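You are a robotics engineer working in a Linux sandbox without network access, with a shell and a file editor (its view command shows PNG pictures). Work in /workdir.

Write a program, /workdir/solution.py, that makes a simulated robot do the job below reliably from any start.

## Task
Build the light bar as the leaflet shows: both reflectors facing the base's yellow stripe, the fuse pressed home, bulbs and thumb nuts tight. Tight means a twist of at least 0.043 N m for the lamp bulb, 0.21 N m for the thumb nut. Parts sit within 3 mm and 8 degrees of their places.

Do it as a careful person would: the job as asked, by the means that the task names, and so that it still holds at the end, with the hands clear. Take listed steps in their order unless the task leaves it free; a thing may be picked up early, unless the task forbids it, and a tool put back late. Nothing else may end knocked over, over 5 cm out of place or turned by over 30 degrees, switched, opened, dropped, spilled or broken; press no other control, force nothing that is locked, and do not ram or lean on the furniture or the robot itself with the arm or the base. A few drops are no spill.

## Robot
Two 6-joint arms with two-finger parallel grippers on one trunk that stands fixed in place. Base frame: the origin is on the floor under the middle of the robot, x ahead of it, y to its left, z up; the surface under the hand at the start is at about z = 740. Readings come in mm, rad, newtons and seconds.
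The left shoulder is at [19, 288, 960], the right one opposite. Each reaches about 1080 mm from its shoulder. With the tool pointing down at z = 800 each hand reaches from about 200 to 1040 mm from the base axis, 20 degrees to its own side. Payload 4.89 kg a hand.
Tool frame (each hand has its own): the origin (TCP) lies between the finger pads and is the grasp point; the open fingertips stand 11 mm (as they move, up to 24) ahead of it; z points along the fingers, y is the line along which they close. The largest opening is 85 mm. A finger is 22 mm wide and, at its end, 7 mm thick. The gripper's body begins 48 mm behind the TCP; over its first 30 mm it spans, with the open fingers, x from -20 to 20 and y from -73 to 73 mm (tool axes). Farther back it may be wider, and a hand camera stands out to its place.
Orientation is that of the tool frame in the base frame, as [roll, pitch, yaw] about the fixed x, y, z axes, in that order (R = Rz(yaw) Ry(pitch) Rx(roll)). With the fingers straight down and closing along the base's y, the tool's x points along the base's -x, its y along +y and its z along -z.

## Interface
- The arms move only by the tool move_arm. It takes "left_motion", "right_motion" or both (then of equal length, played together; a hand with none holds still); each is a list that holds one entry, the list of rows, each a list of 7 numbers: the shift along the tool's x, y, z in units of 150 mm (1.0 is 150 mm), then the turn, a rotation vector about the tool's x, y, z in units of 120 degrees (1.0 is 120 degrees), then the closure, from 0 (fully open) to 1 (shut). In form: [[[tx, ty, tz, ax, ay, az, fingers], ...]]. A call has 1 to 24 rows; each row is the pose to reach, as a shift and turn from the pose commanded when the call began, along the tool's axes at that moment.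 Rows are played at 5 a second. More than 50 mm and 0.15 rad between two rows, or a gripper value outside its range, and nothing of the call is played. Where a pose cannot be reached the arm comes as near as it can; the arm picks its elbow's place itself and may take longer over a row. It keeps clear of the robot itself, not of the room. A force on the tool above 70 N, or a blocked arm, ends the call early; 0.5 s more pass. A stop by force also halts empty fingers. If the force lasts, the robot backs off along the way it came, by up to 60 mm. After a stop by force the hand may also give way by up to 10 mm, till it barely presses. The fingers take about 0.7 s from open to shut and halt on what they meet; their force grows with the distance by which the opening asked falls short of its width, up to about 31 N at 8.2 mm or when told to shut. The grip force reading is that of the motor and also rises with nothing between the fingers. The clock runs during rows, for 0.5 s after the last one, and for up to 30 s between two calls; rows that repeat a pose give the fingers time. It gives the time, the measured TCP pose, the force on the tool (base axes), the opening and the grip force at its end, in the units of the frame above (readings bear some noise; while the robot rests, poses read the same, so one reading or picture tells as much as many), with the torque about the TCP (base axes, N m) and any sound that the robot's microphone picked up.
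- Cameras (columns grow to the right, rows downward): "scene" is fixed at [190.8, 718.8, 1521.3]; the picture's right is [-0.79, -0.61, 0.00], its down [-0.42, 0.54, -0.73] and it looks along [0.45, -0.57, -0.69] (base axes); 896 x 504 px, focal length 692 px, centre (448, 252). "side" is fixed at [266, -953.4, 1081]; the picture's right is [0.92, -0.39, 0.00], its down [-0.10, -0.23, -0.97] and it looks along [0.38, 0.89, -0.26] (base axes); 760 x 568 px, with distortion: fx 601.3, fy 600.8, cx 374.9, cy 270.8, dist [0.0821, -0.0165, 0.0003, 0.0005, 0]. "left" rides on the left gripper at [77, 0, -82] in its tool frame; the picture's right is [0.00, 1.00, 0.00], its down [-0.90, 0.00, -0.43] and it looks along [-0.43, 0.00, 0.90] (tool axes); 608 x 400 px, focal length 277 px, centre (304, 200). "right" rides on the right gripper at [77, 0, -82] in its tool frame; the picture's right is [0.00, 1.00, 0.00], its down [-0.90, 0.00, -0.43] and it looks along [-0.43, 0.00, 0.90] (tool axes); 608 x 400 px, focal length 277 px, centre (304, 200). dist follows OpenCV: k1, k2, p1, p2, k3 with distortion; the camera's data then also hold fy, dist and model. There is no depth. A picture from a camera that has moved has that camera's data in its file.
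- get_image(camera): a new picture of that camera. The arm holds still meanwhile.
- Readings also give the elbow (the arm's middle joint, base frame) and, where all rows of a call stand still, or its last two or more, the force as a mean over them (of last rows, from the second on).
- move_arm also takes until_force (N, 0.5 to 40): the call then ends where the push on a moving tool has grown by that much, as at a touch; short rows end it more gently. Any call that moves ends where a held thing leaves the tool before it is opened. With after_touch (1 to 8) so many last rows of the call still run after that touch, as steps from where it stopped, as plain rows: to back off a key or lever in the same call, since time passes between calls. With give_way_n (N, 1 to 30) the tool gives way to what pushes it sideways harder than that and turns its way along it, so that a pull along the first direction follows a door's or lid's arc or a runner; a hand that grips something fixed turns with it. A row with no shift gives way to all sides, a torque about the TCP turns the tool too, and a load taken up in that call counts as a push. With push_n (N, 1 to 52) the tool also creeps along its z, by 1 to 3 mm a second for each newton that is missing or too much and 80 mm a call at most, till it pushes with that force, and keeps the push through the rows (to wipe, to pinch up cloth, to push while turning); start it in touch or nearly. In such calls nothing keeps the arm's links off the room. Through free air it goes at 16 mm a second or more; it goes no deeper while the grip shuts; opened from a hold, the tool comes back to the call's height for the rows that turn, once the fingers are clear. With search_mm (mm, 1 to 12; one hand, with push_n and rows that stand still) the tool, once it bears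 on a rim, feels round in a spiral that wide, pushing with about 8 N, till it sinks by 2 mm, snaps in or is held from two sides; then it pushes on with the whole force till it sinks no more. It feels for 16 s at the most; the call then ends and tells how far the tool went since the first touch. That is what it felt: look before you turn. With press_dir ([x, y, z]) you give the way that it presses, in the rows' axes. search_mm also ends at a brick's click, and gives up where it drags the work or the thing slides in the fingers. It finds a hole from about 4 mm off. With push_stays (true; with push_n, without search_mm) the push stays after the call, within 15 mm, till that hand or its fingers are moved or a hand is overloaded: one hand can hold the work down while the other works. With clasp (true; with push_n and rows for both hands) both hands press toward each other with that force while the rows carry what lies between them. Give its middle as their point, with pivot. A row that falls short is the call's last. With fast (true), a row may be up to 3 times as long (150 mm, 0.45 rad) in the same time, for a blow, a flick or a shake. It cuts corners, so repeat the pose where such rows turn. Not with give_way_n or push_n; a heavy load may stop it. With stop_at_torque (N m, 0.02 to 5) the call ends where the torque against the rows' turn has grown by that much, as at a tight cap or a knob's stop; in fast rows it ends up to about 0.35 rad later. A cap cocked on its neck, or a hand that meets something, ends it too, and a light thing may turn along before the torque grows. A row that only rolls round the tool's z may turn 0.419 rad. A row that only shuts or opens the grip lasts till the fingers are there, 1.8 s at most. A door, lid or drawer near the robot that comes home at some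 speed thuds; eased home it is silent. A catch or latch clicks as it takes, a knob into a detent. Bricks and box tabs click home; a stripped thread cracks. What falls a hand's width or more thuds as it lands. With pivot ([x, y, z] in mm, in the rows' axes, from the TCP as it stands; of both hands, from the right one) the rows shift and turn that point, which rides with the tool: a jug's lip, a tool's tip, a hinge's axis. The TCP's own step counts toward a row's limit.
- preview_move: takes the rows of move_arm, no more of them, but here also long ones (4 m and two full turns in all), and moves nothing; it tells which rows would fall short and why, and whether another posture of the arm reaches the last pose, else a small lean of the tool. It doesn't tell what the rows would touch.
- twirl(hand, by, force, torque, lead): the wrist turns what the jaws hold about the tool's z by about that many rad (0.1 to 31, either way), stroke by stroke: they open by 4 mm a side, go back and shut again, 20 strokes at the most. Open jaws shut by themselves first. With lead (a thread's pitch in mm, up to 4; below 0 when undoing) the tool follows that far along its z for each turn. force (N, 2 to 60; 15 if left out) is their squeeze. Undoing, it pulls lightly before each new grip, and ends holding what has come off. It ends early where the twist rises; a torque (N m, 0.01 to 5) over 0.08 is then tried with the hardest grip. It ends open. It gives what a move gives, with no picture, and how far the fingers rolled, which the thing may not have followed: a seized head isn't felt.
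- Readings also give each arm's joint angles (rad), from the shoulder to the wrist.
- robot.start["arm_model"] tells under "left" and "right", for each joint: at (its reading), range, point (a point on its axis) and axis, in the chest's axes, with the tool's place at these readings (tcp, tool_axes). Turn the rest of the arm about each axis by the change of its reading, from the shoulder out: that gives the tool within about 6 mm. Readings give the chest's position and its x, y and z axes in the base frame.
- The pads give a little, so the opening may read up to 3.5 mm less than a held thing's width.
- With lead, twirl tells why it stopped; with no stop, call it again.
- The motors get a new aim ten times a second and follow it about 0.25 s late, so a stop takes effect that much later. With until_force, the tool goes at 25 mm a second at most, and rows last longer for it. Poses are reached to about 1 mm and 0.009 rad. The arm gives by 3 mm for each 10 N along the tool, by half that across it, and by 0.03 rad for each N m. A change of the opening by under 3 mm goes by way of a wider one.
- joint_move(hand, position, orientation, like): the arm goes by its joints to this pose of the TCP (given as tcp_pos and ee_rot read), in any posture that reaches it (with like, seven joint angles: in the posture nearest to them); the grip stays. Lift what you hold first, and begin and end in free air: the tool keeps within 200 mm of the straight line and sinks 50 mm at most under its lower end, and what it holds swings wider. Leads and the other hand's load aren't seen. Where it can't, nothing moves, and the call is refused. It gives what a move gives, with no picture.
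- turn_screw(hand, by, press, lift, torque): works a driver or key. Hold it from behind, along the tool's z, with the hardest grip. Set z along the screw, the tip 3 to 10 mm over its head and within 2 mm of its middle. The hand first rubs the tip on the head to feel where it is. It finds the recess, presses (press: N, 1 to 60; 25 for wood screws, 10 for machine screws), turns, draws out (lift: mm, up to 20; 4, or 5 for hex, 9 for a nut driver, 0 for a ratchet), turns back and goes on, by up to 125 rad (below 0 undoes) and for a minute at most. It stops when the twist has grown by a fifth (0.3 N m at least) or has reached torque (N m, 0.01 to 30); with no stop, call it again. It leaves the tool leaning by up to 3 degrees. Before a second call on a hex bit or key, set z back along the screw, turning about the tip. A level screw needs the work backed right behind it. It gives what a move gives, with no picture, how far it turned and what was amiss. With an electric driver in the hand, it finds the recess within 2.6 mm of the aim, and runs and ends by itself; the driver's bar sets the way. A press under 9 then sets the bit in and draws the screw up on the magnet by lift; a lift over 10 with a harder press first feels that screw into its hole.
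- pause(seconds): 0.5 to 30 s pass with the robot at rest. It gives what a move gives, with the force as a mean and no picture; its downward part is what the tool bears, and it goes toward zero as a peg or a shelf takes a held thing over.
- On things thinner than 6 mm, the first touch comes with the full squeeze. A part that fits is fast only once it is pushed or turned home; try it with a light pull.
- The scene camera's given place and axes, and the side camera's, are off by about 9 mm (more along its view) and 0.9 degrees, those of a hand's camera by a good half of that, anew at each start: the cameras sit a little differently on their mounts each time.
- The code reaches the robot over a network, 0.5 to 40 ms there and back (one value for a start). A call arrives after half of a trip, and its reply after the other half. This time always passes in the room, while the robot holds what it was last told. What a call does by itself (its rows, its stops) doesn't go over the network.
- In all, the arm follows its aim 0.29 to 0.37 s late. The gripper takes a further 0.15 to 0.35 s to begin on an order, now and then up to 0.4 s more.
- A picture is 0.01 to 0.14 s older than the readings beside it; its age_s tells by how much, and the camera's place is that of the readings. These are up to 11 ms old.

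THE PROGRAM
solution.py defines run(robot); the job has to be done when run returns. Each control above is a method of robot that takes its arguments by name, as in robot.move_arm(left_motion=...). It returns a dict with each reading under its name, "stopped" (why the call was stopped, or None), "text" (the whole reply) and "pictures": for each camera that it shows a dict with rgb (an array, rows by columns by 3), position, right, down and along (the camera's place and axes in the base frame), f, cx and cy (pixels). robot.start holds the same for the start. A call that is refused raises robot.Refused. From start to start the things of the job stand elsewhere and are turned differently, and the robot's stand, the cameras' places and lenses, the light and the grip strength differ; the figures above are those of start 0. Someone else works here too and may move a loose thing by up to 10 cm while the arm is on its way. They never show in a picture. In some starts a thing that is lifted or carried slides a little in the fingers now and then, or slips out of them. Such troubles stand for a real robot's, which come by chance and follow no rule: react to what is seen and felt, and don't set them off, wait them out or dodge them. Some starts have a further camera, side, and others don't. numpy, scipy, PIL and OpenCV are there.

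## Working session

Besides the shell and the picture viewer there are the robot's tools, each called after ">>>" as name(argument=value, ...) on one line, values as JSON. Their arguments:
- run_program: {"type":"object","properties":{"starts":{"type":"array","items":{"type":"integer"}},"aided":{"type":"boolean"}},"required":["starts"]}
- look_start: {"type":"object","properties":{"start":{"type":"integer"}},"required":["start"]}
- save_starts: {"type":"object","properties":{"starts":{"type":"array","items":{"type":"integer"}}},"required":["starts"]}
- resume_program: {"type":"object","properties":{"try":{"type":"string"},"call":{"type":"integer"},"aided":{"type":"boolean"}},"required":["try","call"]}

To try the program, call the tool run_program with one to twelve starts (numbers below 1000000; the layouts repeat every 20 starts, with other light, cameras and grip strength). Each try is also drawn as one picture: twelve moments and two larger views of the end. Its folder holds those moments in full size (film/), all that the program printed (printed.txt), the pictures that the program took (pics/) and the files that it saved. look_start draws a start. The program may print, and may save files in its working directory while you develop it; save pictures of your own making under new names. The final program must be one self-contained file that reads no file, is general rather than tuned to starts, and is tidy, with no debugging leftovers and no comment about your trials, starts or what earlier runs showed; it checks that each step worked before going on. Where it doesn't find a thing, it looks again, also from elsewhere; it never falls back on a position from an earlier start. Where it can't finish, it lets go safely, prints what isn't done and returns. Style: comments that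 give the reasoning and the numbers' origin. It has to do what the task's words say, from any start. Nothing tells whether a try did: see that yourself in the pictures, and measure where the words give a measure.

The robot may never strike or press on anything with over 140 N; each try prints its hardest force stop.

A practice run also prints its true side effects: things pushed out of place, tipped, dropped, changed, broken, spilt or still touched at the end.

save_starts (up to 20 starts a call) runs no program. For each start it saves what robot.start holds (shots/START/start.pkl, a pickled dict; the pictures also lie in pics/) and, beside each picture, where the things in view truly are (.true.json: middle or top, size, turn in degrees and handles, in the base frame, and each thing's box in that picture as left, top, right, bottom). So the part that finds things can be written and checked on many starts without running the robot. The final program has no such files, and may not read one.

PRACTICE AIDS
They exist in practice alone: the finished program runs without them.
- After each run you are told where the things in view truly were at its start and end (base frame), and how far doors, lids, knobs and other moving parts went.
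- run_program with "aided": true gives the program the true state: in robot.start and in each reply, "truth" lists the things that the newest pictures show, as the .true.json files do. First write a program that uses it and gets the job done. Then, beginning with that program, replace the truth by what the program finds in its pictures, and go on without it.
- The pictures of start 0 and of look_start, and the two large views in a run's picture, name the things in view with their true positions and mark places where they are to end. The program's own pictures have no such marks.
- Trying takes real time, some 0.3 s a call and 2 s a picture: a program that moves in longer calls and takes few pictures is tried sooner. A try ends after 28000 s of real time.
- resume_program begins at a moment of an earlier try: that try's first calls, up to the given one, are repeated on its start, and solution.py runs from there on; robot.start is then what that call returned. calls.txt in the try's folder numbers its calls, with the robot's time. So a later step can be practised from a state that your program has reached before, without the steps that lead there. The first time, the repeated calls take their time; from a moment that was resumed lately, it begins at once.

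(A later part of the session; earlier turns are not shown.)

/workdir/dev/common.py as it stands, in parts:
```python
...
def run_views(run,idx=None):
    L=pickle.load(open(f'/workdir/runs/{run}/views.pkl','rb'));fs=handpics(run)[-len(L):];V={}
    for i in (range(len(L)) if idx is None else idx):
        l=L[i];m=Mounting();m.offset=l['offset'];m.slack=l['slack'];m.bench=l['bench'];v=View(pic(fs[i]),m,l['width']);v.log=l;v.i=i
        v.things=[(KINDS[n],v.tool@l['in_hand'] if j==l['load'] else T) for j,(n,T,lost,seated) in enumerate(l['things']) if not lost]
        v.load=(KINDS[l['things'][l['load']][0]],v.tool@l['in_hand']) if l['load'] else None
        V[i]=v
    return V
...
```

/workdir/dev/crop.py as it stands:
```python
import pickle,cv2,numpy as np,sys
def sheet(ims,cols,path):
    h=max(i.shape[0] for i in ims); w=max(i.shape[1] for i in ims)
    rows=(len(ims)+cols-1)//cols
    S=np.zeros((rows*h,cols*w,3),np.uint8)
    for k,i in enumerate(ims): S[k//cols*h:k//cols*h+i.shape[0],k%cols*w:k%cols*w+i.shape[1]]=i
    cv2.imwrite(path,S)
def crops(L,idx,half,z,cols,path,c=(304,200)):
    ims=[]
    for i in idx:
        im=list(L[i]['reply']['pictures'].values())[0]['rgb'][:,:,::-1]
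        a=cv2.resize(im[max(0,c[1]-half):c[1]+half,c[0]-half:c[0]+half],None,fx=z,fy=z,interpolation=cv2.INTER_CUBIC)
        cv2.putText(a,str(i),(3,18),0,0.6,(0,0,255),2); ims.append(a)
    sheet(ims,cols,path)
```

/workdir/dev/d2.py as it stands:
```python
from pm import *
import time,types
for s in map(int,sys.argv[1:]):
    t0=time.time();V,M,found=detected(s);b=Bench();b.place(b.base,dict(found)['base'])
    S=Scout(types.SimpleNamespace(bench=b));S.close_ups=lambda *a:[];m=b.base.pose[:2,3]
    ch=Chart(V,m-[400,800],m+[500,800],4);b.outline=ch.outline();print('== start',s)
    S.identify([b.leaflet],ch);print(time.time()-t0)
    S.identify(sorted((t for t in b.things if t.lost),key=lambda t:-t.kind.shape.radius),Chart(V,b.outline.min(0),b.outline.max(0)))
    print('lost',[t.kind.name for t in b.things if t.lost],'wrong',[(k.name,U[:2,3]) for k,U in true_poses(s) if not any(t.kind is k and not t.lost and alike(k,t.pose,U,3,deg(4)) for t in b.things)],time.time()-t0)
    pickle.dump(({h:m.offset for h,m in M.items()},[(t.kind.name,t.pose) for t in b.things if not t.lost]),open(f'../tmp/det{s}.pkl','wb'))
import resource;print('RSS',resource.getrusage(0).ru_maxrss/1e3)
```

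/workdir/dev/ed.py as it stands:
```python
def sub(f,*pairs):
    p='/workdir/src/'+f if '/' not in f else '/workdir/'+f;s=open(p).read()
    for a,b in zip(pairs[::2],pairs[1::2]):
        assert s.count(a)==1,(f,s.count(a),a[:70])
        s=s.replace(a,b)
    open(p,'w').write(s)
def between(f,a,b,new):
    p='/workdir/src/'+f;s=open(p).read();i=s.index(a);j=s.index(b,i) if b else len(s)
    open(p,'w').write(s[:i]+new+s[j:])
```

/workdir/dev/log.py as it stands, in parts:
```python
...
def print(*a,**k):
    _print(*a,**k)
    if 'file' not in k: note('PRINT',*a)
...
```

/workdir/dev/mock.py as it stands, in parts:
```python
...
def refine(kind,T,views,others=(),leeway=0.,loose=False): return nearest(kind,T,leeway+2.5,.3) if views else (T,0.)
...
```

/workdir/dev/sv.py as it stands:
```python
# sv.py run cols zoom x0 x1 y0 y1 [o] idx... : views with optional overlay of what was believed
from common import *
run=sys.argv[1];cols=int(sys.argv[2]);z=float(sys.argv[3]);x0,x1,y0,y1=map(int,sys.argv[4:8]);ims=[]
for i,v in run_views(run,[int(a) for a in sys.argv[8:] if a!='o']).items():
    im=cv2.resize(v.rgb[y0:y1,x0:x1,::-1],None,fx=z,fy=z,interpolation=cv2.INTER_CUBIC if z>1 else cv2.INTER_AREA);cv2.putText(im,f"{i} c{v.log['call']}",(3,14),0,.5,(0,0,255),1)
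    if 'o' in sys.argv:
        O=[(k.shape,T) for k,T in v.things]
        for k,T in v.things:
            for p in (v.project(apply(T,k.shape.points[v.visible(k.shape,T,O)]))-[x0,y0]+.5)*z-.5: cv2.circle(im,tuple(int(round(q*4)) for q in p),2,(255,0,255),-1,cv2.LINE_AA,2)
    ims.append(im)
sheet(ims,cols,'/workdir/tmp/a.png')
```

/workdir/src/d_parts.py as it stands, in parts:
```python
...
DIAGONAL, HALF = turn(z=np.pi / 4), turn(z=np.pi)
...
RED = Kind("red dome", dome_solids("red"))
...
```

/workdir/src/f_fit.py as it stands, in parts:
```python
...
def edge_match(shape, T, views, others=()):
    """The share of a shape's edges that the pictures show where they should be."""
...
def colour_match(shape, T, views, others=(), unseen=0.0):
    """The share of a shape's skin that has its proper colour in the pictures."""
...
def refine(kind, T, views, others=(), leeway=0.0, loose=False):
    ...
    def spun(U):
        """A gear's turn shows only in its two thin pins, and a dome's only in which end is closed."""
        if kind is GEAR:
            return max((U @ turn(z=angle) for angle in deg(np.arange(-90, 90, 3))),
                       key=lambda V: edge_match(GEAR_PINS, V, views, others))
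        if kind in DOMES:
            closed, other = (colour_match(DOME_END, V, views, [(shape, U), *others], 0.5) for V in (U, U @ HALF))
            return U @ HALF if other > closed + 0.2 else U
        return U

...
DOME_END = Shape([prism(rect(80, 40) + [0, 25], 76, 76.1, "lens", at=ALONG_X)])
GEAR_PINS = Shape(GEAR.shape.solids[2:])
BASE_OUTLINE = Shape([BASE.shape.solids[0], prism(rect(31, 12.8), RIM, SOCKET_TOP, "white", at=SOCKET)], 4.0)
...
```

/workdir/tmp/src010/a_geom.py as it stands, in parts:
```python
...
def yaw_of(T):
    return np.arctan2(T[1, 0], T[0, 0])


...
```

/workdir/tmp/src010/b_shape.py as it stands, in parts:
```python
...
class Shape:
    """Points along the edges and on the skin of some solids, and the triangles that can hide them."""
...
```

```bash
cd /workdir/dev; cat > t10.py <<'EOF'
from common import *
V=run_views('010_start22',range(116,140))
for idx,j in (((120,121,122),123),((126,127,128),129),((132,133,134),135)):
    T=[T for k,T in V[j].things if k is RED][0];O=[(k.shape,U) for k,U in V[j].things if k is not RED];vs=[V[i] for i in idx]
    print(np.degrees(yaw_of(T)).round(),[colour_match(DOME_END,U,vs,[(RED.shape,T),*O],.5) for U in (T,T@HALF)],[(np.degrees(yaw_of(r[0])).round(),r[1]) for r in (refine(RED,U,vs,O,6) for U in (T,T@HALF))])
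EOF
python t10.py; python sv.py 010_start22 3 0.6 0 608 0 400 120 121 122 126 127 128 132 133 134; cp ../tmp/det0.pkl /tmp/; python d2.py 0 8 15 2>&1 | grep -E "lost|==|dome"
```

```text
-47.0 [0.5, np.float64(0.5768303941066295)] [(np.float64(-47.0), np.float64(0.7047587679188737)), (np.float64(133.0), np.float64(0.7935062606979657))]
-33.0 [0.5, np.float64(0.5508940641950325)] [(np.float64(-33.0), np.float64(0.6840905316917035)), (np.float64(146.0), np.float64(0.7557057777201831))]
-16.0 [0.5, np.float64(0.8441645477119218)] [(np.float64(164.0), np.float64(0.768530561744463)), (np.float64(164.0), np.float64(0.7694373389628331))]
== start 0
    finds red dome [([784.0, 327.0, 740.0], 0, 0.73), ([784.0, 327.0, 740.0], 0, 0.73), ([784.0, 327.0, 740.0], 0, 0.73), ([776.0, 343.0, 740.0], 0, 0.12), ([776.0, 343.0, 740.0], 0, 0.12)]
    finds amber dome [([783.0, -357.0, 740.0], 0, 0.72), ([783.0, -357.0, 740.0], 0, 0.72), ([782.0, -374.0, 740.0], 0, 0.14), ([783.0, -373.0, 740.0], 0, 0.14), ([791.0, -364.0, 740.0], 0, 0.09)]
lost [] wrong [] 32.22019839286804
== start 8
    finds red dome [([1034.0, 289.0, 740.0], 0, 0.74), ([1034.0, 289.0, 740.0], 0, 0.73), ([1048.0, 286.0, 740.0], 0, 0.28), ([1048.0, 286.0, 740.0], 0, 0.27), ([1020.0, 302.0, 740.0], 0, 0.17)]
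    finds amber dome [([854.0, -248.0, 740.0], 0, 0.66), ([854.0, -248.0, 740.0], 0, 0.65), ([867.0, -248.0, 740.0], 0, 0.26), ([869.0, -248.0, 740.0], 0, 0.24), ([840.0, -258.0, 740.0], 0, 0.09)]
lost [] wrong [] 34.13571548461914
== start 15
    finds red dome [([995.0, 362.0, 740.0], 0, 0.66), ([995.0, 362.0, 740.0], 0, 0.65), ([980.0, 362.0, 740.0], 0, 0.24), ([997.0, 366.0, 740.0], 0, 0.08), ([996.0, 364.0, 740.0], 0, 0.07)]
    finds amber dome [([944.0, -310.0, 740.0], 0, 0.75), ([944.0, -310.0, 740.0], 0, 0.74), ([944.0, -310.0, 740.0], 0, 0.74), ([945.0, -330.0, 740.0], 0, 0.1), ([939.0, -325.0, 740.0], 0, 0.07)]
lost [] wrong [] 34.82014560699463
```

View /workdir/tmp/a.png

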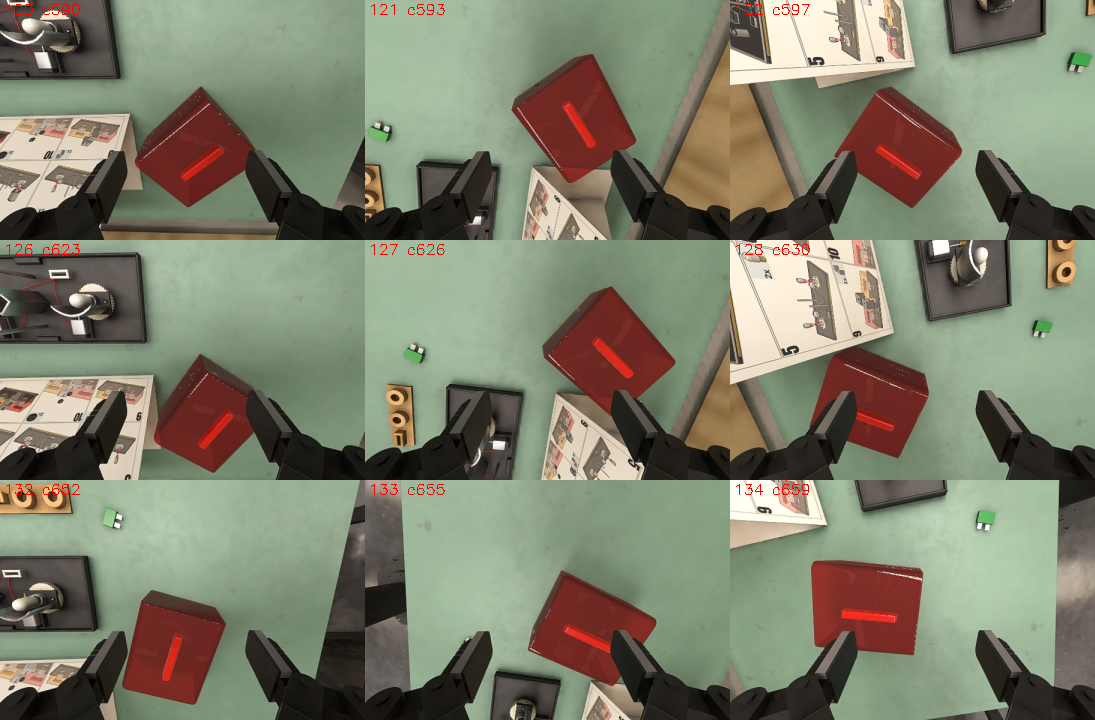

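```bash
cd /workdir/dev; cat > /tmp/e.py <<'EOF'
from ed import *
sub('f_fit.py','''            closed, other = (colour_match(DOME_END, V, views, [(shape, U), *others], 0.5) for V in (U, U @ HALF))
            return U @ HALF if other > closed + 0.2 else U
''','''            around = [(shape, U), *others]
            return max(U, U @ HALF, key=lambda V: edge_match(DOME_RIB, V, views, others)
                       + colour_match(DOME_END, V, views, around, 0.5))
''',"and a dome's only in which end is closed.","a dome's in its closed end and its rib, which is off centre.",
"GEAR_PINS =","DOME_RIB = Shape(RED.shape.solids[2:])\nGEAR_PINS =")
EOF
PYTHONPATH=. python /tmp/e.py; sed -i 's/for U in (T,T@HALF)\],\[(np/for U in (T,T@HALF)],[edge_match(DOME_RIB,U,vs,O) for U in (T,T@HALF)],[(np/' t10.py; python t10.py; python d2.py 1 17 2>&1 | grep -E "lost|==|dome"; python build.py x2.py
```

```text
-47.0 [0.5, np.float64(0.5768303941066295)] [np.float64(0.47953760266121087), np.float64(0.6846842503585111)] [(np.float64(133.0), np.float64(0.7931597929778057)), (np.float64(133.0), np.float64(0.7935062606979657))]
-33.0 [0.5, np.float64(0.5508940641950325)] [np.float64(0.46384551096879484), np.float64(0.6586019733385781)] [(np.float64(146.0), np.float64(0.7558409485420278)), (np.float64(146.0), np.float64(0.7557057777201831))]
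-16.0 [0.5, np.float64(0.8441645477119218)] [np.float64(0.5212365607264042), np.float64(0.7070239372633483)] [(np.float64(164.0), np.float64(0.768530561744463)), (np.float64(164.0), np.float64(0.7694373389628331))]
== start 1
    finds red dome [([739.0, 177.0, 740.0], 0, 0.7), ([739.0, 177.0, 740.0], 0, 0.69), ([745.0, 192.0, 740.0], 0, 0.15), ([752.0, 169.0, 740.0], 0, 0.14), ([746.0, 189.0, 740.0], 0, 0.13)]
    finds amber dome [([837.0, -459.0, 740.0], 0, 0.73), ([837.0, -459.0, 740.0], 0, 0.72), ([854.0, -458.0, 740.0], 0, 0.27), ([854.0, -458.0, 740.0], 0, 0.26), ([823.0, -470.0, 740.0], 0, 0.17)]
lost [] wrong [] 37.80597639083862
== start 17
    finds red dome [([851.0, 334.0, 740.0], 0, 0.74), ([851.0, 334.0, 740.0], 0, 0.73), ([851.0, 334.0, 740.0], 0, 0.73), ([854.0, 338.0, 740.0], 0, 0.26), ([851.0, 313.0, 740.0], 0, 0.12)]
    finds amber dome [([808.0, -382.0, 740.0], 0, 0.74), ([808.0, -382.0, 740.0], 0, 0.74), ([808.0, -382.0, 740.0], 0, 0.74), ([821.0, -386.0, 740.0], 0, 0.29), ([821.0, -386.0, 740.0], 0, 0.28)]
lost ['fuse'] wrong [] 37.01937007904053
2091 lines
```

```bash
cd /workdir/dev; python d2.py 17 2>&1 | grep -E "fuse|holder"; grep -n "def vacant" -A14 ../tmp/src010/j_scout.py
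```

```text
    finds holder [([470.0, 110.0, 740.0], 0, 0.63), ([470.0, 110.0, 740.0], 0, 0.44), ([470.0, 125.0, 740.0], 0, 0.25), ([470.0, 72.0, 740.0], 0, 0.18), ([469.0, 87.0, 740.0], 0, 0.16)]
    finds fuse [([470.0, 135.0, 745.0], 1, 0.41), ([460.0, 146.0, 759.0], 89, 0.21), ([485.0, 115.0, 754.0], 90, 0.17), ([458.0, 150.0, 744.0], 90, 0.11), ([463.0, 162.0, 754.0], 90, 0.11)]
    doubt fuse [469.55 134.79 745.47] 0.0
lost ['fuse'] wrong [] 38.785505056381226
90:    def vacant(self, kind, T):
91-        """Whether a thing can lie there: on the bench or on the base, and not in another thing."""
92-        point = apply(T, kind.shape.middle)
93-        under = {thing.kind for thing in self.bench.things if not thing.lost
94-                 and cv2.pointPolygonTest(footprint(thing.kind.shape, thing.pose), point[:2].tolist(), True) > 0}
95-        if BASE in under:
96-            return kind not in under and kind.bottom(T) > BENCH + FLOOR - 5
97-        if under:  # only what is small lies on top of other things
98-            return kind.shape.radius < 30 and not under & {kind, LEAFLET} and kind.bottom(T) > BENCH + 2 - 5 * (kind is FUSE)
99-        return kind.bottom(T) < BENCH + 8 and self.bench.inside(point) > 5
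100-
101-    def judge(self, kind, T, views, loose):
102-        others = self.bench.bodies()
103-        views = best_views(kind.shape, T, views, others, 12 if kind.shape.radius > 100 else 5)
104-        return refine(kind, T, views, others, max(3.0, kind.shape.radius / 9), loose)
```

>>> run_program(starts=[100,101,102,103,104,105,112,113,114,115,116,117], aided=true)

```text
start 100: the program ran to its end; ended at 2704 s after 1280 calls; force stops 0; side effects: none; picture: runs/013_start100/film.png
truly, at the start (base frame, mm): light bar base middle [719.0, -56.0, 802.0], turned -91.0 degrees; thrust bush middle [573.0, -63.0, 745.0], turned -31.0 degrees; gear wheel middle [591.0, 219.0, 749.0], turned -32.0 degrees; worm motor middle [505.0, 258.0, 749.0], turned -35.0 degrees; lamp reflector middle [729.0, 476.0, 770.0], turned -170.0 degrees; lens dome middle [784.0, 327.0, 794.0], turned -107.0 degrees; thrust bush middle [534.0, -193.0, 745.0], turned -47.0 degrees; gear wheel middle [486.0, -427.0, 749.0], turned -94.0 degrees; worm motor middle [483.0, -267.0, 749.0], turned 59.0 degrees; lamp reflector middle [602.0, -477.0, 770.0], turned -89.0 degrees; lens dome middle [783.0, -358.0, 794.0], turned -42.0 degrees; diamond mirror middle [714.0, 201.0, 775.0], turned -42.0 degrees; centre cover middle [581.0, -321.0, 790.0], turned -4.0 degrees; lamp bulb middle [637.0, 336.0, 764.0], turned 69.0 degrees; thumb nut middle [578.0, -135.0, 748.0], turned 84.0 degrees; lamp bulb middle [599.0, 285.0, 764.0], turned -101.0 degrees
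truly, at the end (base frame, mm): light bar base middle [719.0, -56.0, 802.0], turned -91.0 degrees; thrust bush middle [722.0, 49.0, 759.0], turned -19.0 degrees; gear wheel middle [722.0, 49.0, 773.0], turned -92.0 degrees; worm motor middle [745.0, 15.0, 769.0], turned -91.0 degrees; lamp reflector middle [724.0, 50.0, 804.0], turned -90.0 degrees; lens dome middle [721.0, 40.0, 808.0], turned 89.0 degrees; thrust bush middle [717.0, -161.0, 759.0], turned -38.0 degrees; gear wheel middle [717.0, -160.0, 773.0], turned 89.0 degrees; worm motor middle [741.0, -128.0, 769.0], turned -92.0 degrees; lamp reflector middle [719.0, -161.0, 804.0], turned -92.0 degrees; lens dome middle [717.0, -153.0, 808.0], turned -91.0 degrees; diamond mirror middle [699.0, -8.0, 780.0], turned -136.0 degrees; centre cover middle [170.0, 136.0, 74.0], turned -127.0 degrees; lamp bulb middle [721.0, 49.0, 801.0], turned 46.0 degrees; thumb nut middle [759.0, -57.0, 859.0], turned 91.0 degrees; lamp bulb middle [716.0, -161.0, 801.0], turned 177.0 degrees
Trying again: the bush has slipped out of the fingers.
Trying again: the bush has slipped out of the fingers.
Trying again: the gear is not where it was.
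Trying again: the gear has slipped out of the fingers.
Trying again: the bulb has slipped out of the fingers.
Trying again: the reflector has slipped out of the fingers.
Trying again: the mirror has slipped out of the fingers.
GIVEN UP mirror LookupError('the mirror is nowhere to be seen') 
Trying again: the cover has slipped out of the fingers.
GIVEN UP cover LookupError('the cover is nowhere to be seen') 
Not fitted: mirror, cover.
real 3480 cpu 341 MB 256

start 101: the program ran to its end; ended at 2466 s after 1248 calls; force stops 88, the hardest at 92 N; side effects: lb cover on the floor; picture: runs/013_start101/film.png
truly, at the start (base frame, mm): light bar base middle [753.0, -140.0, 802.0], turned -94.0 degrees; thrust bush middle [726.0, -378.0, 745.0], turned 88.0 degrees; gear wheel middle [519.0, 157.0, 749.0], turned -103.0 degrees; worm motor middle [930.0, 189.0, 749.0], turned -20.0 degrees; lamp reflector middle [601.0, 160.0, 770.0], turned -71.0 degrees; lens dome middle [738.0, 177.0, 794.0], turned 17.0 degrees; thrust bush middle [609.0, -240.0, 745.0], turned -95.0 degrees; gear wheel middle [511.0, -317.0, 749.0], turned -156.0 degrees; worm motor middle [529.0, -223.0, 749.0], turned -170.0 degrees; lamp reflector middle [578.0, -591.0, 770.0], turned -12.0 degrees; lens dome middle [836.0, -459.0, 794.0], turned 92.0 degrees; diamond mirror middle [606.0, -160.0, 775.0], turned 156.0 degrees; centre cover middle [676.0, -464.0, 790.0], turned -83.0 degrees; lamp bulb middle [537.0, 243.0, 764.0], turned -114.0 degrees; thumb nut middle [505.0, -61.0, 748.0], turned -106.0 degrees; lamp bulb middle [633.0, -38.0, 764.0], turned -150.0 degrees
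truly, at the end (base frame, mm): light bar base middle [753.0, -140.0, 802.0], turned -94.0 degrees; thrust bush middle [745.0, -245.0, 759.0], turned 150.0 degrees; gear wheel middle [760.0, -35.0, 773.0], turned -94.0 degrees; worm motor middle [781.0, -71.0, 769.0], turned -94.0 degrees; lamp reflector middle [762.0, -35.0, 804.0], turned -94.0 degrees; lens dome middle [791.0, 27.0, 810.0], turned 68.0 degrees; thrust bush middle [760.0, -36.0, 759.0], turned -19.0 degrees; gear wheel middle [745.0, -245.0, 773.0], turned -94.0 degrees; worm motor middle [772.0, -213.0, 769.0], turned -94.0 degrees; lamp reflector middle [748.0, -245.0, 804.0], turned -95.0 degrees; lens dome middle [746.0, -236.0, 808.0], turned -94.0 degrees; diamond mirror middle [753.0, -140.0, 789.0], turned -139.0 degrees; centre cover middle [442.0, -389.0, 792.0], turned 77.0 degrees; lamp bulb middle [760.0, -36.0, 801.0], turned 171.0 degrees; thumb nut middle [505.0, -61.0, 748.0], turned -106.0 degrees; lamp bulb middle [746.0, -245.0, 801.0], turned 50.0 degrees
commanded pose is now the measured one).
Trying again: the right arm did not get to its pose (out of reach).
Trying again: the right arm did not get to its pose (stopped in row 6 (right hand): the force on the tool passed its limit at 88 N (the readings are from after the stop); the commanded pose is now the measured one).
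Trying again: the right arm did not get to its pose (out of reach).
Trying again: the right arm did not get to its pose (stopped in row 6 (right hand): the force on the tool passed its limit at 88 N (the readings are from after the stop); the commanded pose is now the measured one).
Trying again: the right arm did not get to its pose (out of reach).
Trying again: the right arm did not get to its pose (stopped in row 6 (right hand): the force on the tool passed its limit at 91 N (the readings are from after the stop); the commanded pose is now the measured one).
Trying again: the right arm did not get to its pose (out of reach).
Trying again: the right arm did not get to its pose (stopped in row 6 (right hand): the force on the tool passed its limit at 87 N (the readings are from after the stop); the commanded pose is now the measured one).
Trying again: the right arm did not get to its pose (out of reach).
Trying again: the right arm did not get to its pose (stopped in row 6 (right hand): the force on the tool passed its limit at 89 N (the readings are from after the stop); the commanded pose is now the measured one).
Trying again: the right arm did not get to its pose (out of reach).
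Trying again: the right arm did not get to its pose (stopped in row 6 (right hand): the force on the tool passed its limit at 91 N (the readings are from after the stop); the commanded pose is now the measured one).
Trying again: the right arm did not get to its pose (out of reach).
Trying again: the right arm did not get to its pose (stopped in row 6 (right hand): the force on the tool passed its limit at 88 N (the readings are from after the stop); the commanded pose is now the measured one).
Trying again: the right arm did not get to its pose (out of reach).
Trying again: the right arm did not get to its pose (stopped in row 6 (right hand): the force on the tool passed its limit at 88 N (the readings are from after the stop); the commanded pose is now the measured one).
Trying again: the right arm did not get to its pose (out of reach).
Stopping: the work could not be confirmed.
Not fitted: red dome, cover, thumb nut, thumb nut.
real 2885 cpu 275 MB 261

start 102: the program ran to its end; ended at 4289 s after 1927 calls; force stops 0; side effects: none; picture: runs/013_start102/film.png
truly, at the start (base frame, mm): light bar base middle [785.0, -80.0, 802.0], turned -90.0 degrees; thrust bush middle [544.0, 3.0, 745.0], turned -145.0 degrees; gear wheel middle [773.0, 303.0, 749.0], turned 126.0 degrees; worm motor middle [729.0, 211.0, 749.0], turned -148.0 degrees; lamp reflector middle [709.0, 420.0, 770.0], turned 112.0 degrees; lens dome middle [972.0, 231.0, 794.0], turned 133.0 degrees; thrust bush middle [560.0, -120.0, 745.0], turned 130.0 degrees; gear wheel middle [625.0, -279.0, 749.0], turned 161.0 degrees; worm motor middle [579.0, -409.0, 749.0], turned 163.0 degrees; lamp reflector middle [741.0, -369.0, 770.0], turned -133.0 degrees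; lens dome middle [893.0, -468.0, 794.0], turned 126.0 degrees; diamond mirror middle [548.0, 298.0, 775.0], turned -54.0 degrees; centre cover middle [688.0, -590.0, 790.0], turned 70.0 degrees; lamp bulb middle [892.0, -54.0, 764.0], turned -89.0 degrees; thumb nut middle [849.0, -306.0, 748.0], turned -57.0 degrees; lamp bulb middle [674.0, 22.0, 764.0], turned 87.0 degrees
truly, at the end (base frame, mm): light bar base middle [785.0, -80.0, 802.0], turned -90.0 degrees; thrust bush middle [785.0, 25.0, 759.0], turned -142.0 degrees; gear wheel middle [785.0, 25.0, 773.0], turned 87.0 degrees; worm motor middle [809.0, -9.0, 769.0], turned -90.0 degrees; lamp reflector middle [787.0, 25.0, 804.0], turned -92.0 degrees; lens dome middle [825.0, 44.0, 804.0], turned 92.0 degrees; thrust bush middle [785.0, -185.0, 759.0], turned 121.0 degrees; gear wheel middle [785.0, -185.0, 773.0], turned -90.0 degrees; worm motor middle [808.0, -152.0, 769.0], turned 90.0 degrees; lamp reflector middle [788.0, -185.0, 804.0], turned -90.0 degrees; lens dome middle [709.0, 145.0, 806.0], turned -131.0 degrees; diamond mirror middle [785.0, -80.0, 789.0], turned -135.0 degrees; centre cover middle [784.0, -80.0, 811.0], turned -90.0 degrees; lamp bulb middle [870.0, -21.0, 749.0], turned 10.0 degrees; thumb nut middle [745.0, -80.0, 857.0], turned -169.0 degrees; lamp bulb middle [785.0, 25.0, 801.0], turned 85.0 degrees
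Trying again: the bush has slipped out of the fingers.
Trying again: the gear has slipped out of the fingers.
Trying again: the motor has slipped out of the fingers.
Trying again: the bulb has slipped out of the fingers.
Trying again: the bulb has slipped out of the fingers.
Trying again: the bulb lies where neither hand can take it.
Trying again: the bulb lies where neither hand can take it.
Trying again: the bulb lies where neither hand can take it.
Trying again: the bulb lies where neither hand can take it.
Trying again: the bulb lies where neither hand can take it.
Trying again: the bulb lies where neither hand can take it.
GIVEN UP bulb LookupError('too many attempts') 
Trying again: the fuse has slipped out of the fingers.
Trying again: the red dome has slipped out of the fingers.
GIVEN UP red dome LookupError('the red dome is nowhere to be seen') 
Trying again: the reflector does not seem to sit in its place.
GIVEN UP reflector LookupError('the reflector is nowhere to be seen') 
Trying again: the amber dome has slipped out of the fingers.
Trying again: the amber dome has slipped out of the fingers.
GIVEN UP amber dome LookupError('the amber dome is nowhere to be seen') 
Trying again: the motor does not seem to sit in its place.
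GIVEN UP motor LookupError('the motor is nowhere to be seen') 
Trying again: the cover has slipped out of the fingers.
Trying again: the thumb nut has slipped out of the fingers.
Trying again: the mirror does not seem to sit in its place.
GIVEN UP mirror LookupError('the mirror is nowhere to be seen') 
Not fitted: motor, bulb, reflector, mirror, red dome, amber dome.
real 4329 cpu 703 MB 256

start 103: the program ran to its end; ended at 3839 s after 1798 calls; force stops 0; side effects: none; picture: runs/013_start103/film.png
truly, at the start (base frame, mm): light bar base middle [802.0, -97.0, 802.0], turned -93.0 degrees; thrust bush middle [835.0, -355.0, 745.0], turned 48.0 degrees; gear wheel middle [580.0, 121.0, 749.0], turned -96.0 degrees; worm motor middle [608.0, 370.0, 749.0], turned 137.0 degrees; lamp reflector middle [660.0, 103.0, 770.0], turned 8.0 degrees; lens dome middle [815.0, 212.0, 794.0], turned -70.0 degrees; thrust bush middle [676.0, -298.0, 745.0], turned 88.0 degrees; gear wheel middle [599.0, -394.0, 749.0], turned -87.0 degrees; worm motor middle [784.0, -587.0, 749.0], turned -38.0 degrees; lamp reflector middle [626.0, -230.0, 770.0], turned -22.0 degrees; lens dome middle [937.0, -478.0, 794.0], turned -90.0 degrees; diamond mirror middle [623.0, 183.0, 775.0], turned 102.0 degrees; centre cover middle [686.0, -406.0, 790.0], turned 0.0 degrees; lamp bulb middle [556.0, 52.0, 764.0], turned 3.0 degrees; thumb nut middle [587.0, -155.0, 748.0], turned 36.0 degrees; lamp bulb middle [604.0, 244.0, 764.0], turned -63.0 degrees
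truly, at the end (base frame, mm): light bar base middle [802.0, -97.0, 802.0], turned -93.0 degrees; thrust bush middle [796.0, -202.0, 759.0], turned 36.0 degrees; gear wheel middle [808.0, 7.0, 773.0], turned -92.0 degrees; worm motor middle [829.0, -28.0, 769.0], turned -93.0 degrees; lamp reflector middle [810.0, 7.0, 804.0], turned -92.0 degrees; lens dome middle [808.0, -1.0, 808.0], turned 87.0 degrees; thrust bush middle [808.0, 7.0, 759.0], turned 163.0 degrees; gear wheel middle [797.0, -202.0, 773.0], turned -93.0 degrees; worm motor middle [822.0, -170.0, 769.0], turned -93.0 degrees; lamp reflector middle [702.0, -211.0, 754.0], turned -93.0 degrees; lens dome middle [801.0, -191.0, 812.0], turned -91.0 degrees; diamond mirror middle [802.0, -97.0, 789.0], turned 132.0 degrees; centre cover middle [634.0, 181.0, 790.0], turned 45.0 degrees; lamp bulb middle [796.0, -202.0, 801.0], turned -26.0 degrees; thumb nut middle [762.0, -95.0, 859.0], turned 49.0 degrees; lamp bulb middle [807.0, 8.0, 801.0], turned 58.0 degrees
Trying again: the gear has slipped out of the fingers.
Trying again: the motor has slipped out of the fingers.
Trying again: the bulb is to be unscrewed as a test.
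Trying again: the fuse has been moved.
Trying again: the bulb has slipped out of the fingers.
Trying again: the reflector has slipped out of the fingers.
GIVEN UP reflector LookupError('the reflector is nowhere to be seen') 
Trying again: the amber dome does not go into its place.
Trying again: the amber dome does not go into its place.
Trying again: the amber dome does not go into its place.
Trying again: the amber dome does not go into its place.
Trying again: the amber dome does not go into its place.
Trying again: the amber dome does not go into its place.
Trying again: the amber dome does not seem to sit in its place.
GIVEN UP amber dome LookupError('too many attempts') 
Trying again: the cover does not go into its place.
Trying again: the cover does not go into its place.
Trying again: the cover does not go into its place.
Trying again: the cover does not go into its place.
Trying again: the cover does not go into its place.
Trying again: the cover does not go into its place.
GIVEN UP cover LookupError('too many attempts') 
Trying again: the thumb nut has slipped out of the fingers.
Trying again: the thumb nut does not seem to sit in its place.
Trying again: the red dome does not seem to sit in its place.
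Not fitted: reflector, amber dome, cover.
real 3731 cpu 348 MB 271

start 104: the program ran to its end; ended at 6063 s after 2869 calls; force stops 0; side effects: none; picture: runs/013_start104/film.png
truly, at the start (base frame, mm): light bar base middle [800.0, -25.0, 802.0], turned -95.0 degrees; thrust bush middle [649.0, -63.0, 745.0], turned -177.0 degrees; gear wheel middle [659.0, 241.0, 749.0], turned -100.0 degrees; worm motor middle [763.0, 239.0, 749.0], turned 53.0 degrees; lamp reflector middle [603.0, 397.0, 770.0], turned -111.0 degrees; lens dome middle [749.0, 398.0, 794.0], turned 164.0 degrees; thrust bush middle [589.0, -88.0, 745.0], turned 76.0 degrees; gear wheel middle [633.0, -183.0, 749.0], turned -16.0 degrees; worm motor middle [596.0, -359.0, 749.0], turned -23.0 degrees; lamp reflector middle [573.0, -444.0, 770.0], turned 101.0 degrees; lens dome middle [1002.0, -346.0, 794.0], turned 41.0 degrees; diamond mirror middle [548.0, 166.0, 775.0], turned 169.0 degrees; centre cover middle [794.0, -473.0, 790.0], turned -121.0 degrees; lamp bulb middle [583.0, 301.0, 764.0], turned -23.0 degrees; thumb nut middle [552.0, -210.0, 748.0], turned -133.0 degrees; lamp bulb middle [554.0, 118.0, 764.0], turned -24.0 degrees
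truly, at the end (base frame, mm): light bar base middle [800.0, -25.0, 802.0], turned -95.0 degrees; thrust bush middle [809.0, 79.0, 759.0], turned -142.0 degrees; gear wheel middle [809.0, 79.0, 773.0], turned 85.0 degrees; worm motor middle [829.0, 44.0, 769.0], turned -94.0 degrees; lamp reflector middle [811.0, 80.0, 804.0], turned -95.0 degrees; lens dome middle [808.0, 71.0, 808.0], turned 85.0 degrees; thrust bush middle [791.0, -129.0, 759.0], turned 68.0 degrees; gear wheel middle [792.0, -130.0, 773.0], turned 86.0 degrees; worm motor middle [818.0, -98.0, 769.0], turned 85.0 degrees; lamp reflector middle [794.0, -130.0, 804.0], turned -92.0 degrees; lens dome middle [841.0, -113.0, 812.0], turned -77.0 degrees; diamond mirror middle [700.0, -13.0, 753.0], turned 164.0 degrees; centre cover middle [634.0, 270.0, 790.0], turned 180.0 degrees; lamp bulb middle [791.0, -130.0, 801.0], turned -13.0 degrees; thumb nut middle [760.0, -22.0, 859.0], turned -108.0 degrees; lamp bulb middle [808.0, 79.0, 801.0], turned 39.0 degrees

Trying again: the gear has slipped out of the fingers.
Trying again: the motor has slipped out of the fingers.
Trying again: the bulb has slipped out of the fingers.
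Trying again: the reflector has slipped out of the fingers.
Trying again: the mirror has slipped out of the fingers.
Trying again: the mirror lies where neither hand can take it.
Trying again: the mirror lies where neither hand can take it.
Trying again: the mirror lies where neither hand can take it.
Trying again: the mirror lies where neither hand can take it.
Trying again: the mirror lies where neither hand can take it.
Trying again: the mirror lies where neither hand can take it.
GIVEN UP mirror LookupError('too many attempts') 
Trying again: the red dome has slipped out of the fingers.
Trying again: the amber dome has slipped out of the fingers.
GIVEN UP amber dome LookupError('the amber dome is nowhere to be seen') 
Trying again: the cover has slipped out of the fingers.
Trying again: the cover has shifted in the fingers.
Trying again: the motor does not seem to sit in its place.
GIVEN UP motor LookupError('the motor is nowhere to be seen') 
Trying again: the reflector does not seem to sit in its place.
GIVEN UP reflector LookupError('the reflector is nowhere to be seen') 
Trying again: the cover does not go into its place.
Trying again: the cover does not go into its place.
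Trying again: the cover does not go into its place.
GIVEN UP cover LookupError('too many attempts') 
Trying again: the thumb nut has slipped out of the fingers.
Trying again: the thumb nut lies where neither hand can take it.
Trying again: the thumb nut lies where neither hand can take it.
Trying again: the thumb nut lies where neither hand can take it.
Trying again: the thumb nut lies where neither hand can take it.
Trying again: the thumb nut lies where neither hand can take it.
Trying again: the thumb nut lies where neither hand can take it.
GIVEN UP thumb nut LookupError('too many attempts') 
Trying again: the motor does not seem to sit in its place.
GIVEN UP motor LookupError('the motor is nowhere to be seen') 
Trying again: the red dome does not seem to sit in its place.
Trying again: the red dome does not seem to sit in its place.
Trying again: the red dome does not seem to sit in its place.
Trying again: the red dome does not seem to sit in its place.
Trying again: the red dome does not seem to sit in its place.
Trying again: the red dome does not seem to sit in its place.
OVERTIME
real 5418 cpu 1129 MB 262

start 105: the program ran to its end; ended at 4390 s after 1980 calls; force stops 0; side effects: none; picture: runs/013_start105/film.png
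truly, at the start (base frame, mm): light bar base middle [812.0, 68.0, 802.0], turned -91.0 degrees; thrust bush middle [604.0, 271.0, 745.0], turned 30.0 degrees; gear wheel middle [620.0, 524.0, 749.0], turned 135.0 degrees; worm motor middle [726.0, 565.0, 749.0], turned 71.0 degrees; lamp reflector middle [711.0, 384.0, 770.0], turned -56.0 degrees; lens dome middle [929.0, 451.0, 794.0], turned 118.0 degrees; thrust bush middle [540.0, -126.0, 745.0], turned 133.0 degrees; gear wheel middle [646.0, -134.0, 749.0], turned -107.0 degrees; worm motor middle [565.0, -290.0, 749.0], turned 21.0 degrees; lamp reflector middle [781.0, -303.0, 770.0], turned 91.0 degrees; lens dome middle [906.0, -323.0, 794.0], turned -87.0 degrees; diamond mirror middle [609.0, 455.0, 775.0], turned -98.0 degrees; centre cover middle [652.0, -304.0, 790.0], turned 19.0 degrees; lamp bulb middle [792.0, 285.0, 764.0], turned -164.0 degrees; thumb nut middle [676.0, 19.0, 748.0], turned 72.0 degrees; lamp bulb middle [711.0, 318.0, 764.0], turned 111.0 degrees
truly, at the end (base frame, mm): light bar base middle [812.0, 68.0, 802.0], turned -91.0 degrees; thrust bush middle [813.0, 173.0, 759.0], turned 33.0 degrees; gear wheel middle [813.0, 173.0, 765.0], turned 6.0 degrees; worm motor middle [837.0, 140.0, 769.0], turned -90.0 degrees; lamp reflector middle [815.0, 173.0, 804.0], turned -92.0 degrees; lens dome middle [813.0, 165.0, 808.0], turned 90.0 degrees; thrust bush middle [811.0, -37.0, 759.0], turned 118.0 degrees; gear wheel middle [847.0, 208.0, 763.0], turned -97.0 degrees; worm motor middle [835.0, -4.0, 769.0], turned -91.0 degrees; lamp reflector middle [621.0, -74.0, 770.0], turned -90.0 degrees; lens dome middle [811.0, -28.0, 808.0], turned -91.0 degrees; diamond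 mirror middle [812.0, 68.0, 789.0], turned -135.0 degrees; centre cover middle [812.0, 69.0, 812.0], turned 89.0 degrees; lamp bulb middle [813.0, 173.0, 801.0], turned -158.0 degrees; thumb nut middle [852.0, 68.0, 859.0], turned 126.0 degrees; lamp bulb middle [722.0, 231.0, 749.0], turned 141.0 degrees
Trying again: the bush has slipped out of the fingers.
Trying again: the bush has slipped out of the fingers.
Trying again: the gear has slipped out of the fingers.
Trying again: the bulb has been moved.
Trying again: the gear does not seem to sit in its place.
Trying again: the gear has slipped out of the fingers.
GIVEN UP gear LookupError('the gear is nowhere to be seen') 
GIVEN UP gear LookupError('the gear is nowhere to be seen') 
Trying again: the motor has slipped out of the fingers.
Trying again: the bulb has slipped out of the fingers.
Trying again: the bulb lies where neither hand can take it.
Trying again: the bulb lies where neither hand can take it.
Trying again: the bulb lies where neither hand can take it.
Trying again: the bulb lies where neither hand can take it.
Trying again: the bulb lies where neither hand can take it.
Trying again: the bulb lies where neither hand can take it.
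GIVEN UP bulb LookupError('too many attempts') 
Trying again: the right arm did not get to its pose (out of reach).
Trying again: the right arm did not get to its pose (out of reach).
Trying again: the right arm did not get to its pose (out of reach).
Trying again: the right arm did not get to its pose (out of reach).
Trying again: the right arm did not get to its pose (out of reach).
Trying again: the right arm did not get to its pose (out of reach).
Trying again: the right arm did not get to its pose (out of reach).
GIVEN UP reflector LookupError('too many attempts') 
Trying again: the fuse has slipped out of the fingers.
Trying again: the fuse lies where neither hand can take it.
Trying again: the fuse lies where neither hand can take it.
Trying again: the fuse lies where neither hand can take it.
Trying again: the fuse lies where neither hand can take it.
Trying again: the fuse lies where neither hand can take it.
Trying again: the fuse lies where neither hand can take it.
GIVEN UP fuse LookupError('too many attempts') 
Trying again: the red dome has slipped out of the fingers.
Trying again: the amber dome has slipped out of the fingers.
Trying again: the thumb nut has slipped out of the fingers.
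Not fitted: gear, gear, bulb, reflector, fuse.
real 4322 cpu 724 MB 255

start 112: the program ran to its end; ended at 5702 s after 2504 calls; force stops 0; side effects: none; picture: runs/013_start112/film.png
truly, at the start (base frame, mm): light bar base middle [749.0, -15.0, 802.0], turned -94.0 degrees; thrust bush middle [508.0, 147.0, 745.0], turned 30.0 degrees; gear wheel middle [543.0, 231.0, 749.0], turned 168.0 degrees; worm motor middle [600.0, 339.0, 749.0], turned -40.0 degrees; lamp reflector middle [527.0, 408.0, 770.0], turned -90.0 degrees; lens dome middle [744.0, 292.0, 794.0], turned -90.0 degrees; thrust bush middle [592.0, -372.0, 745.0], turned -175.0 degrees; gear wheel middle [565.0, -148.0, 749.0], turned -1.0 degrees; worm motor middle [508.0, -362.0, 749.0], turned 6.0 degrees; lamp reflector middle [624.0, -536.0, 770.0], turned 13.0 degrees; lens dome middle [845.0, -318.0, 794.0], turned 112.0 degrees; diamond mirror middle [800.0, 451.0, 775.0], turned -12.0 degrees; centre cover middle [684.0, -290.0, 790.0], turned -159.0 degrees; lamp bulb middle [630.0, 215.0, 764.0], turned 104.0 degrees; thumb nut middle [583.0, -59.0, 748.0], turned -9.0 degrees; lamp bulb middle [507.0, -5.0, 764.0], turned 178.0 degrees
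truly, at the end (base frame, mm): light bar base middle [749.0, -15.0, 802.0], turned -94.0 degrees; thrust bush middle [757.0, 89.0, 759.0], turned 44.0 degrees; gear wheel middle [757.0, 90.0, 773.0], turned 86.0 degrees; worm motor middle [778.0, 55.0, 769.0], turned -94.0 degrees; lamp reflector middle [744.0, -119.0, 804.0], turned -92.0 degrees; lens dome middle [741.0, 145.0, 813.0], turned 119.0 degrees; thrust bush middle [742.0, -120.0, 759.0], turned -146.0 degrees; gear wheel middle [742.0, -120.0, 773.0], turned 87.0 degrees; worm motor middle [768.0, -88.0, 769.0], turned -94.0 degrees; lamp reflector middle [769.0, -237.0, 762.0], turned 131.0 degrees; lens dome middle [742.0, -112.0, 808.0], turned -94.0 degrees; diamond mirror middle [749.0, -16.0, 789.0], turned -49.0 degrees; centre cover middle [748.0, -16.0, 812.0], turned -94.0 degrees; lamp bulb middle [756.0, 90.0, 801.0], turned 111.0 degrees; thumb nut middle [709.0, -12.0, 858.0], turned 122.0 degrees; lamp bulb middle [741.0, -120.0, 801.0], turned -177.0 degrees
in: the gear has slipped out of the fingers.
Trying again: the fuse has been moved.
Trying again: the motor has slipped out of the fingers.
Trying again: the reflector has slipped out of the fingers.
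Trying again: the reflector has slipped out of the fingers.
GIVEN UP reflector LookupError('the reflector is nowhere to be seen') 
Trying again: the red dome has slipped out of the fingers.
GIVEN UP red dome LookupError('the red dome is nowhere to be seen') 
Trying again: the motor does not seem to sit in its place.
Trying again: the motor does not seem to sit in its place.
Trying again: the motor does not seem to sit in its place.
Trying again: the motor does not seem to sit in its place.
Trying again: the motor does not seem to sit in its place.
Trying again: the motor does not seem to sit in its place.
Trying again: the motor does not seem to sit in its place.
Trying again: the motor does not seem to sit in its place.
Trying again: the motor does not seem to sit in its place.
Trying again: the motor does not seem to sit in its place.
Trying again: the motor does not seem to sit in its place.
Trying again: the motor does not seem to sit in its place.
Trying again: the motor does not seem to sit in its place.
Trying again: the motor does not seem to sit in its place.
Trying again: the motor does not seem to sit in its place.
Trying again: the motor does not seem to sit in its place.
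Trying again: the motor does not seem to sit in its place.
Trying again: the motor does not seem to sit in its place.
Trying again: the motor does not seem to sit in its place.
Trying again: the motor does not seem to sit in its place.
Trying again: the motor does not seem to sit in its place.
Trying again: the motor does not seem to sit in its place.
Trying again: the motor does not seem to sit in its place.
Trying again: the motor does not seem to sit in its place.
Trying again: the motor does not seem to sit in its place.
Trying again: the motor does not seem to sit in its place.
Trying again: the motor does not seem to sit in its place.
Trying again: the motor does not seem to sit in its place.
Trying again: the motor does not seem to sit in its place.
Trying again: the motor does not seem to sit in its place.
Trying again: the motor does not seem to sit in its place.
Trying again: the motor does not seem to sit in its place.
Trying again: the motor does not seem to sit in its place.
Trying again: the motor does not seem to sit in its place.
OVERTIME
real 5420 cpu 1062 MB 263

start 113: the program ran to its end; ended at 5966 s after 2846 calls; force stops 0; side effects: none; picture: runs/013_start113/film.png
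truly, at the start (base frame, mm): light bar base middle [784.0, -80.0, 802.0], turned -89.0 degrees; thrust bush middle [604.0, -112.0, 745.0], turned 51.0 degrees; gear wheel middle [653.0, 180.0, 749.0], turned -49.0 degrees; worm motor middle [735.0, 169.0, 749.0], turned -23.0 degrees; lamp reflector middle [677.0, 395.0, 770.0], turned 132.0 degrees; lens dome middle [891.0, 287.0, 794.0], turned -91.0 degrees; thrust bush middle [571.0, -185.0, 745.0], turned 5.0 degrees; gear wheel middle [765.0, -514.0, 749.0], turned 85.0 degrees; worm motor middle [668.0, -245.0, 749.0], turned -168.0 degrees; lamp reflector middle [616.0, -589.0, 770.0], turned -130.0 degrees; lens dome middle [891.0, -400.0, 794.0], turned 100.0 degrees; diamond mirror middle [558.0, 131.0, 775.0], turned -135.0 degrees; centre cover middle [665.0, -411.0, 790.0], turned -14.0 degrees; lamp bulb middle [577.0, 198.0, 764.0], turned -159.0 degrees; thumb nut middle [674.0, 14.0, 748.0], turned 87.0 degrees; lamp bulb middle [565.0, 331.0, 764.0], turned 116.0 degrees
truly, at the end (base frame, mm): light bar base middle [784.0, -80.0, 802.0], turned -89.0 degrees; thrust bush middle [781.0, 25.0, 759.0], turned 40.0 degrees; gear wheel middle [781.0, 26.0, 773.0], turned -88.0 degrees; worm motor middle [808.0, -23.0, 779.0], turned -93.0 degrees; lamp reflector middle [783.0, 25.0, 804.0], turned -88.0 degrees; lens dome middle [782.0, 17.0, 808.0], turned 91.0 degrees; thrust bush middle [786.0, -185.0, 759.0], turned 0.0 degrees; gear wheel middle [786.0, -185.0, 773.0], turned -89.0 degrees; worm motor middle [809.0, -151.0, 769.0], turned -89.0 degrees; lamp reflector middle [788.0, -184.0, 804.0], turned -89.0 degrees; lens dome middle [786.0, -176.0, 808.0], turned -89.0 degrees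; diamond mirror middle [607.0, 36.0, 764.0], turned -83.0 degrees; centre cover middle [783.0, -80.0, 813.0], turned 91.0 degrees; lamp bulb middle [786.0, -185.0, 801.0], turned 162.0 degrees; thumb nut middle [674.0, 14.0, 748.0], turned 87.0 degrees; lamp bulb middle [781.0, 25.0, 801.0], turned 106.0 degrees
Trying again: the bush has slipped out of the fingers.
Trying again: the bush is not where it was.
Trying again: the motor has slipped out of the fingers.
Trying again: the motor has slipped out of the fingers.
Trying again: the motor does not go into its place.
Trying again: the motor does not go into its place.
Trying again: the motor does not go into its place.
Trying again: the motor does not go into its place.
Trying again: the motor does not go into its place.
GIVEN UP motor LookupError('too many attempts') 
Trying again: the bulb has slipped out of the fingers.
Trying again: the bulb did not run down its thread.
Trying again: the reflector has slipped out of the fingers.
Trying again: the reflector has slipped out of the fingers.
Trying again: the fuse has slipped out of the fingers.
Trying again: the mirror has slipped out of the fingers.
GIVEN UP mirror LookupError('the mirror is nowhere to be seen') 
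Trying again: the red dome has slipped out of the fingers.
Trying again: the thumb nut is to be unscrewed as a test.
OVERTIME
real 5445 cpu 774 MB 257

start 114: the program ran to its end; ended at 6767 s after 3366 calls; force stops 0; side effects: none; picture: runs/013_start114/film.png
truly, at the start (base frame, mm): light bar base middle [785.0, 70.0, 802.0], turned -90.0 degrees; thrust bush middle [739.0, -155.0, 745.0], turned -149.0 degrees; gear wheel middle [701.0, 407.0, 749.0], turned -130.0 degrees; worm motor middle [832.0, 307.0, 749.0], turned 52.0 degrees; lamp reflector middle [604.0, 385.0, 770.0], turned -148.0 degrees; lens dome middle [865.0, 458.0, 794.0], turned -66.0 degrees; thrust bush middle [546.0, -174.0, 745.0], turned -10.0 degrees; gear wheel middle [663.0, -330.0, 749.0], turned 137.0 degrees; worm motor middle [793.0, -258.0, 749.0], turned 179.0 degrees; lamp reflector middle [767.0, -366.0, 770.0], turned 156.0 degrees; lens dome middle [953.0, -267.0, 794.0], turned -23.0 degrees; diamond mirror middle [889.0, 114.0, 775.0], turned -110.0 degrees; centre cover middle [645.0, -193.0, 790.0], turned -16.0 degrees; lamp bulb middle [605.0, 555.0, 764.0], turned 6.0 degrees; thumb nut middle [638.0, 318.0, 748.0], turned -101.0 degrees; lamp bulb middle [589.0, 273.0, 764.0], turned -42.0 degrees
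truly, at the end (base frame, mm): light bar base middle [785.0, 70.0, 802.0], turned -90.0 degrees; thrust bush middle [785.0, 174.0, 759.0], turned 171.0 degrees; gear wheel middle [785.0, 176.0, 773.0], turned 89.0 degrees; worm motor middle [807.0, 277.0, 773.0], turned 22.0 degrees; lamp reflector middle [787.0, 175.0, 804.0], turned -91.0 degrees; lens dome middle [785.0, 167.0, 808.0], turned 90.0 degrees; thrust bush middle [785.0, -35.0, 759.0], turned 10.0 degrees; gear wheel middle [785.0, -35.0, 773.0], turned -90.0 degrees; worm motor middle [809.0, -1.0, 769.0], turned -90.0 degrees; lamp reflector middle [745.0, -132.0, 758.0], turned -98.0 degrees; lens dome middle [786.0, -27.0, 808.0], turned -90.0 degrees; diamond mirror middle [785.0, 70.0, 789.0], turned -135.0 degrees; centre cover middle [-29.0, 235.0, 74.0], turned 113.0 degrees; lamp bulb middle [785.0, 175.0, 801.0], turned -7.0 degrees; thumb nut middle [638.0, 318.0, 748.0], turned -101.0 degrees; lamp bulb middle [785.0, -35.0, 807.0], turned -60.0 degrees
Trying again: the bush has slipped out of the fingers.
Trying again: the bush has slipped out of the fingers.
Trying again: the motor has slipped out of the fingers.
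GIVEN UP motor LookupError('the motor is nowhere to be seen') 
Trying again: the bulb has slipped out of the fingers.
Trying again: the bulb does not go into its place.
Trying again: the bulb does not go into its place.
Trying again: the bulb does not go into its place.
Trying again: the bulb does not go into its place.
Trying again: the bulb does not go into its place.
Trying again: the bulb does not go into its place.
GIVEN UP bulb LookupError('too many attempts') 
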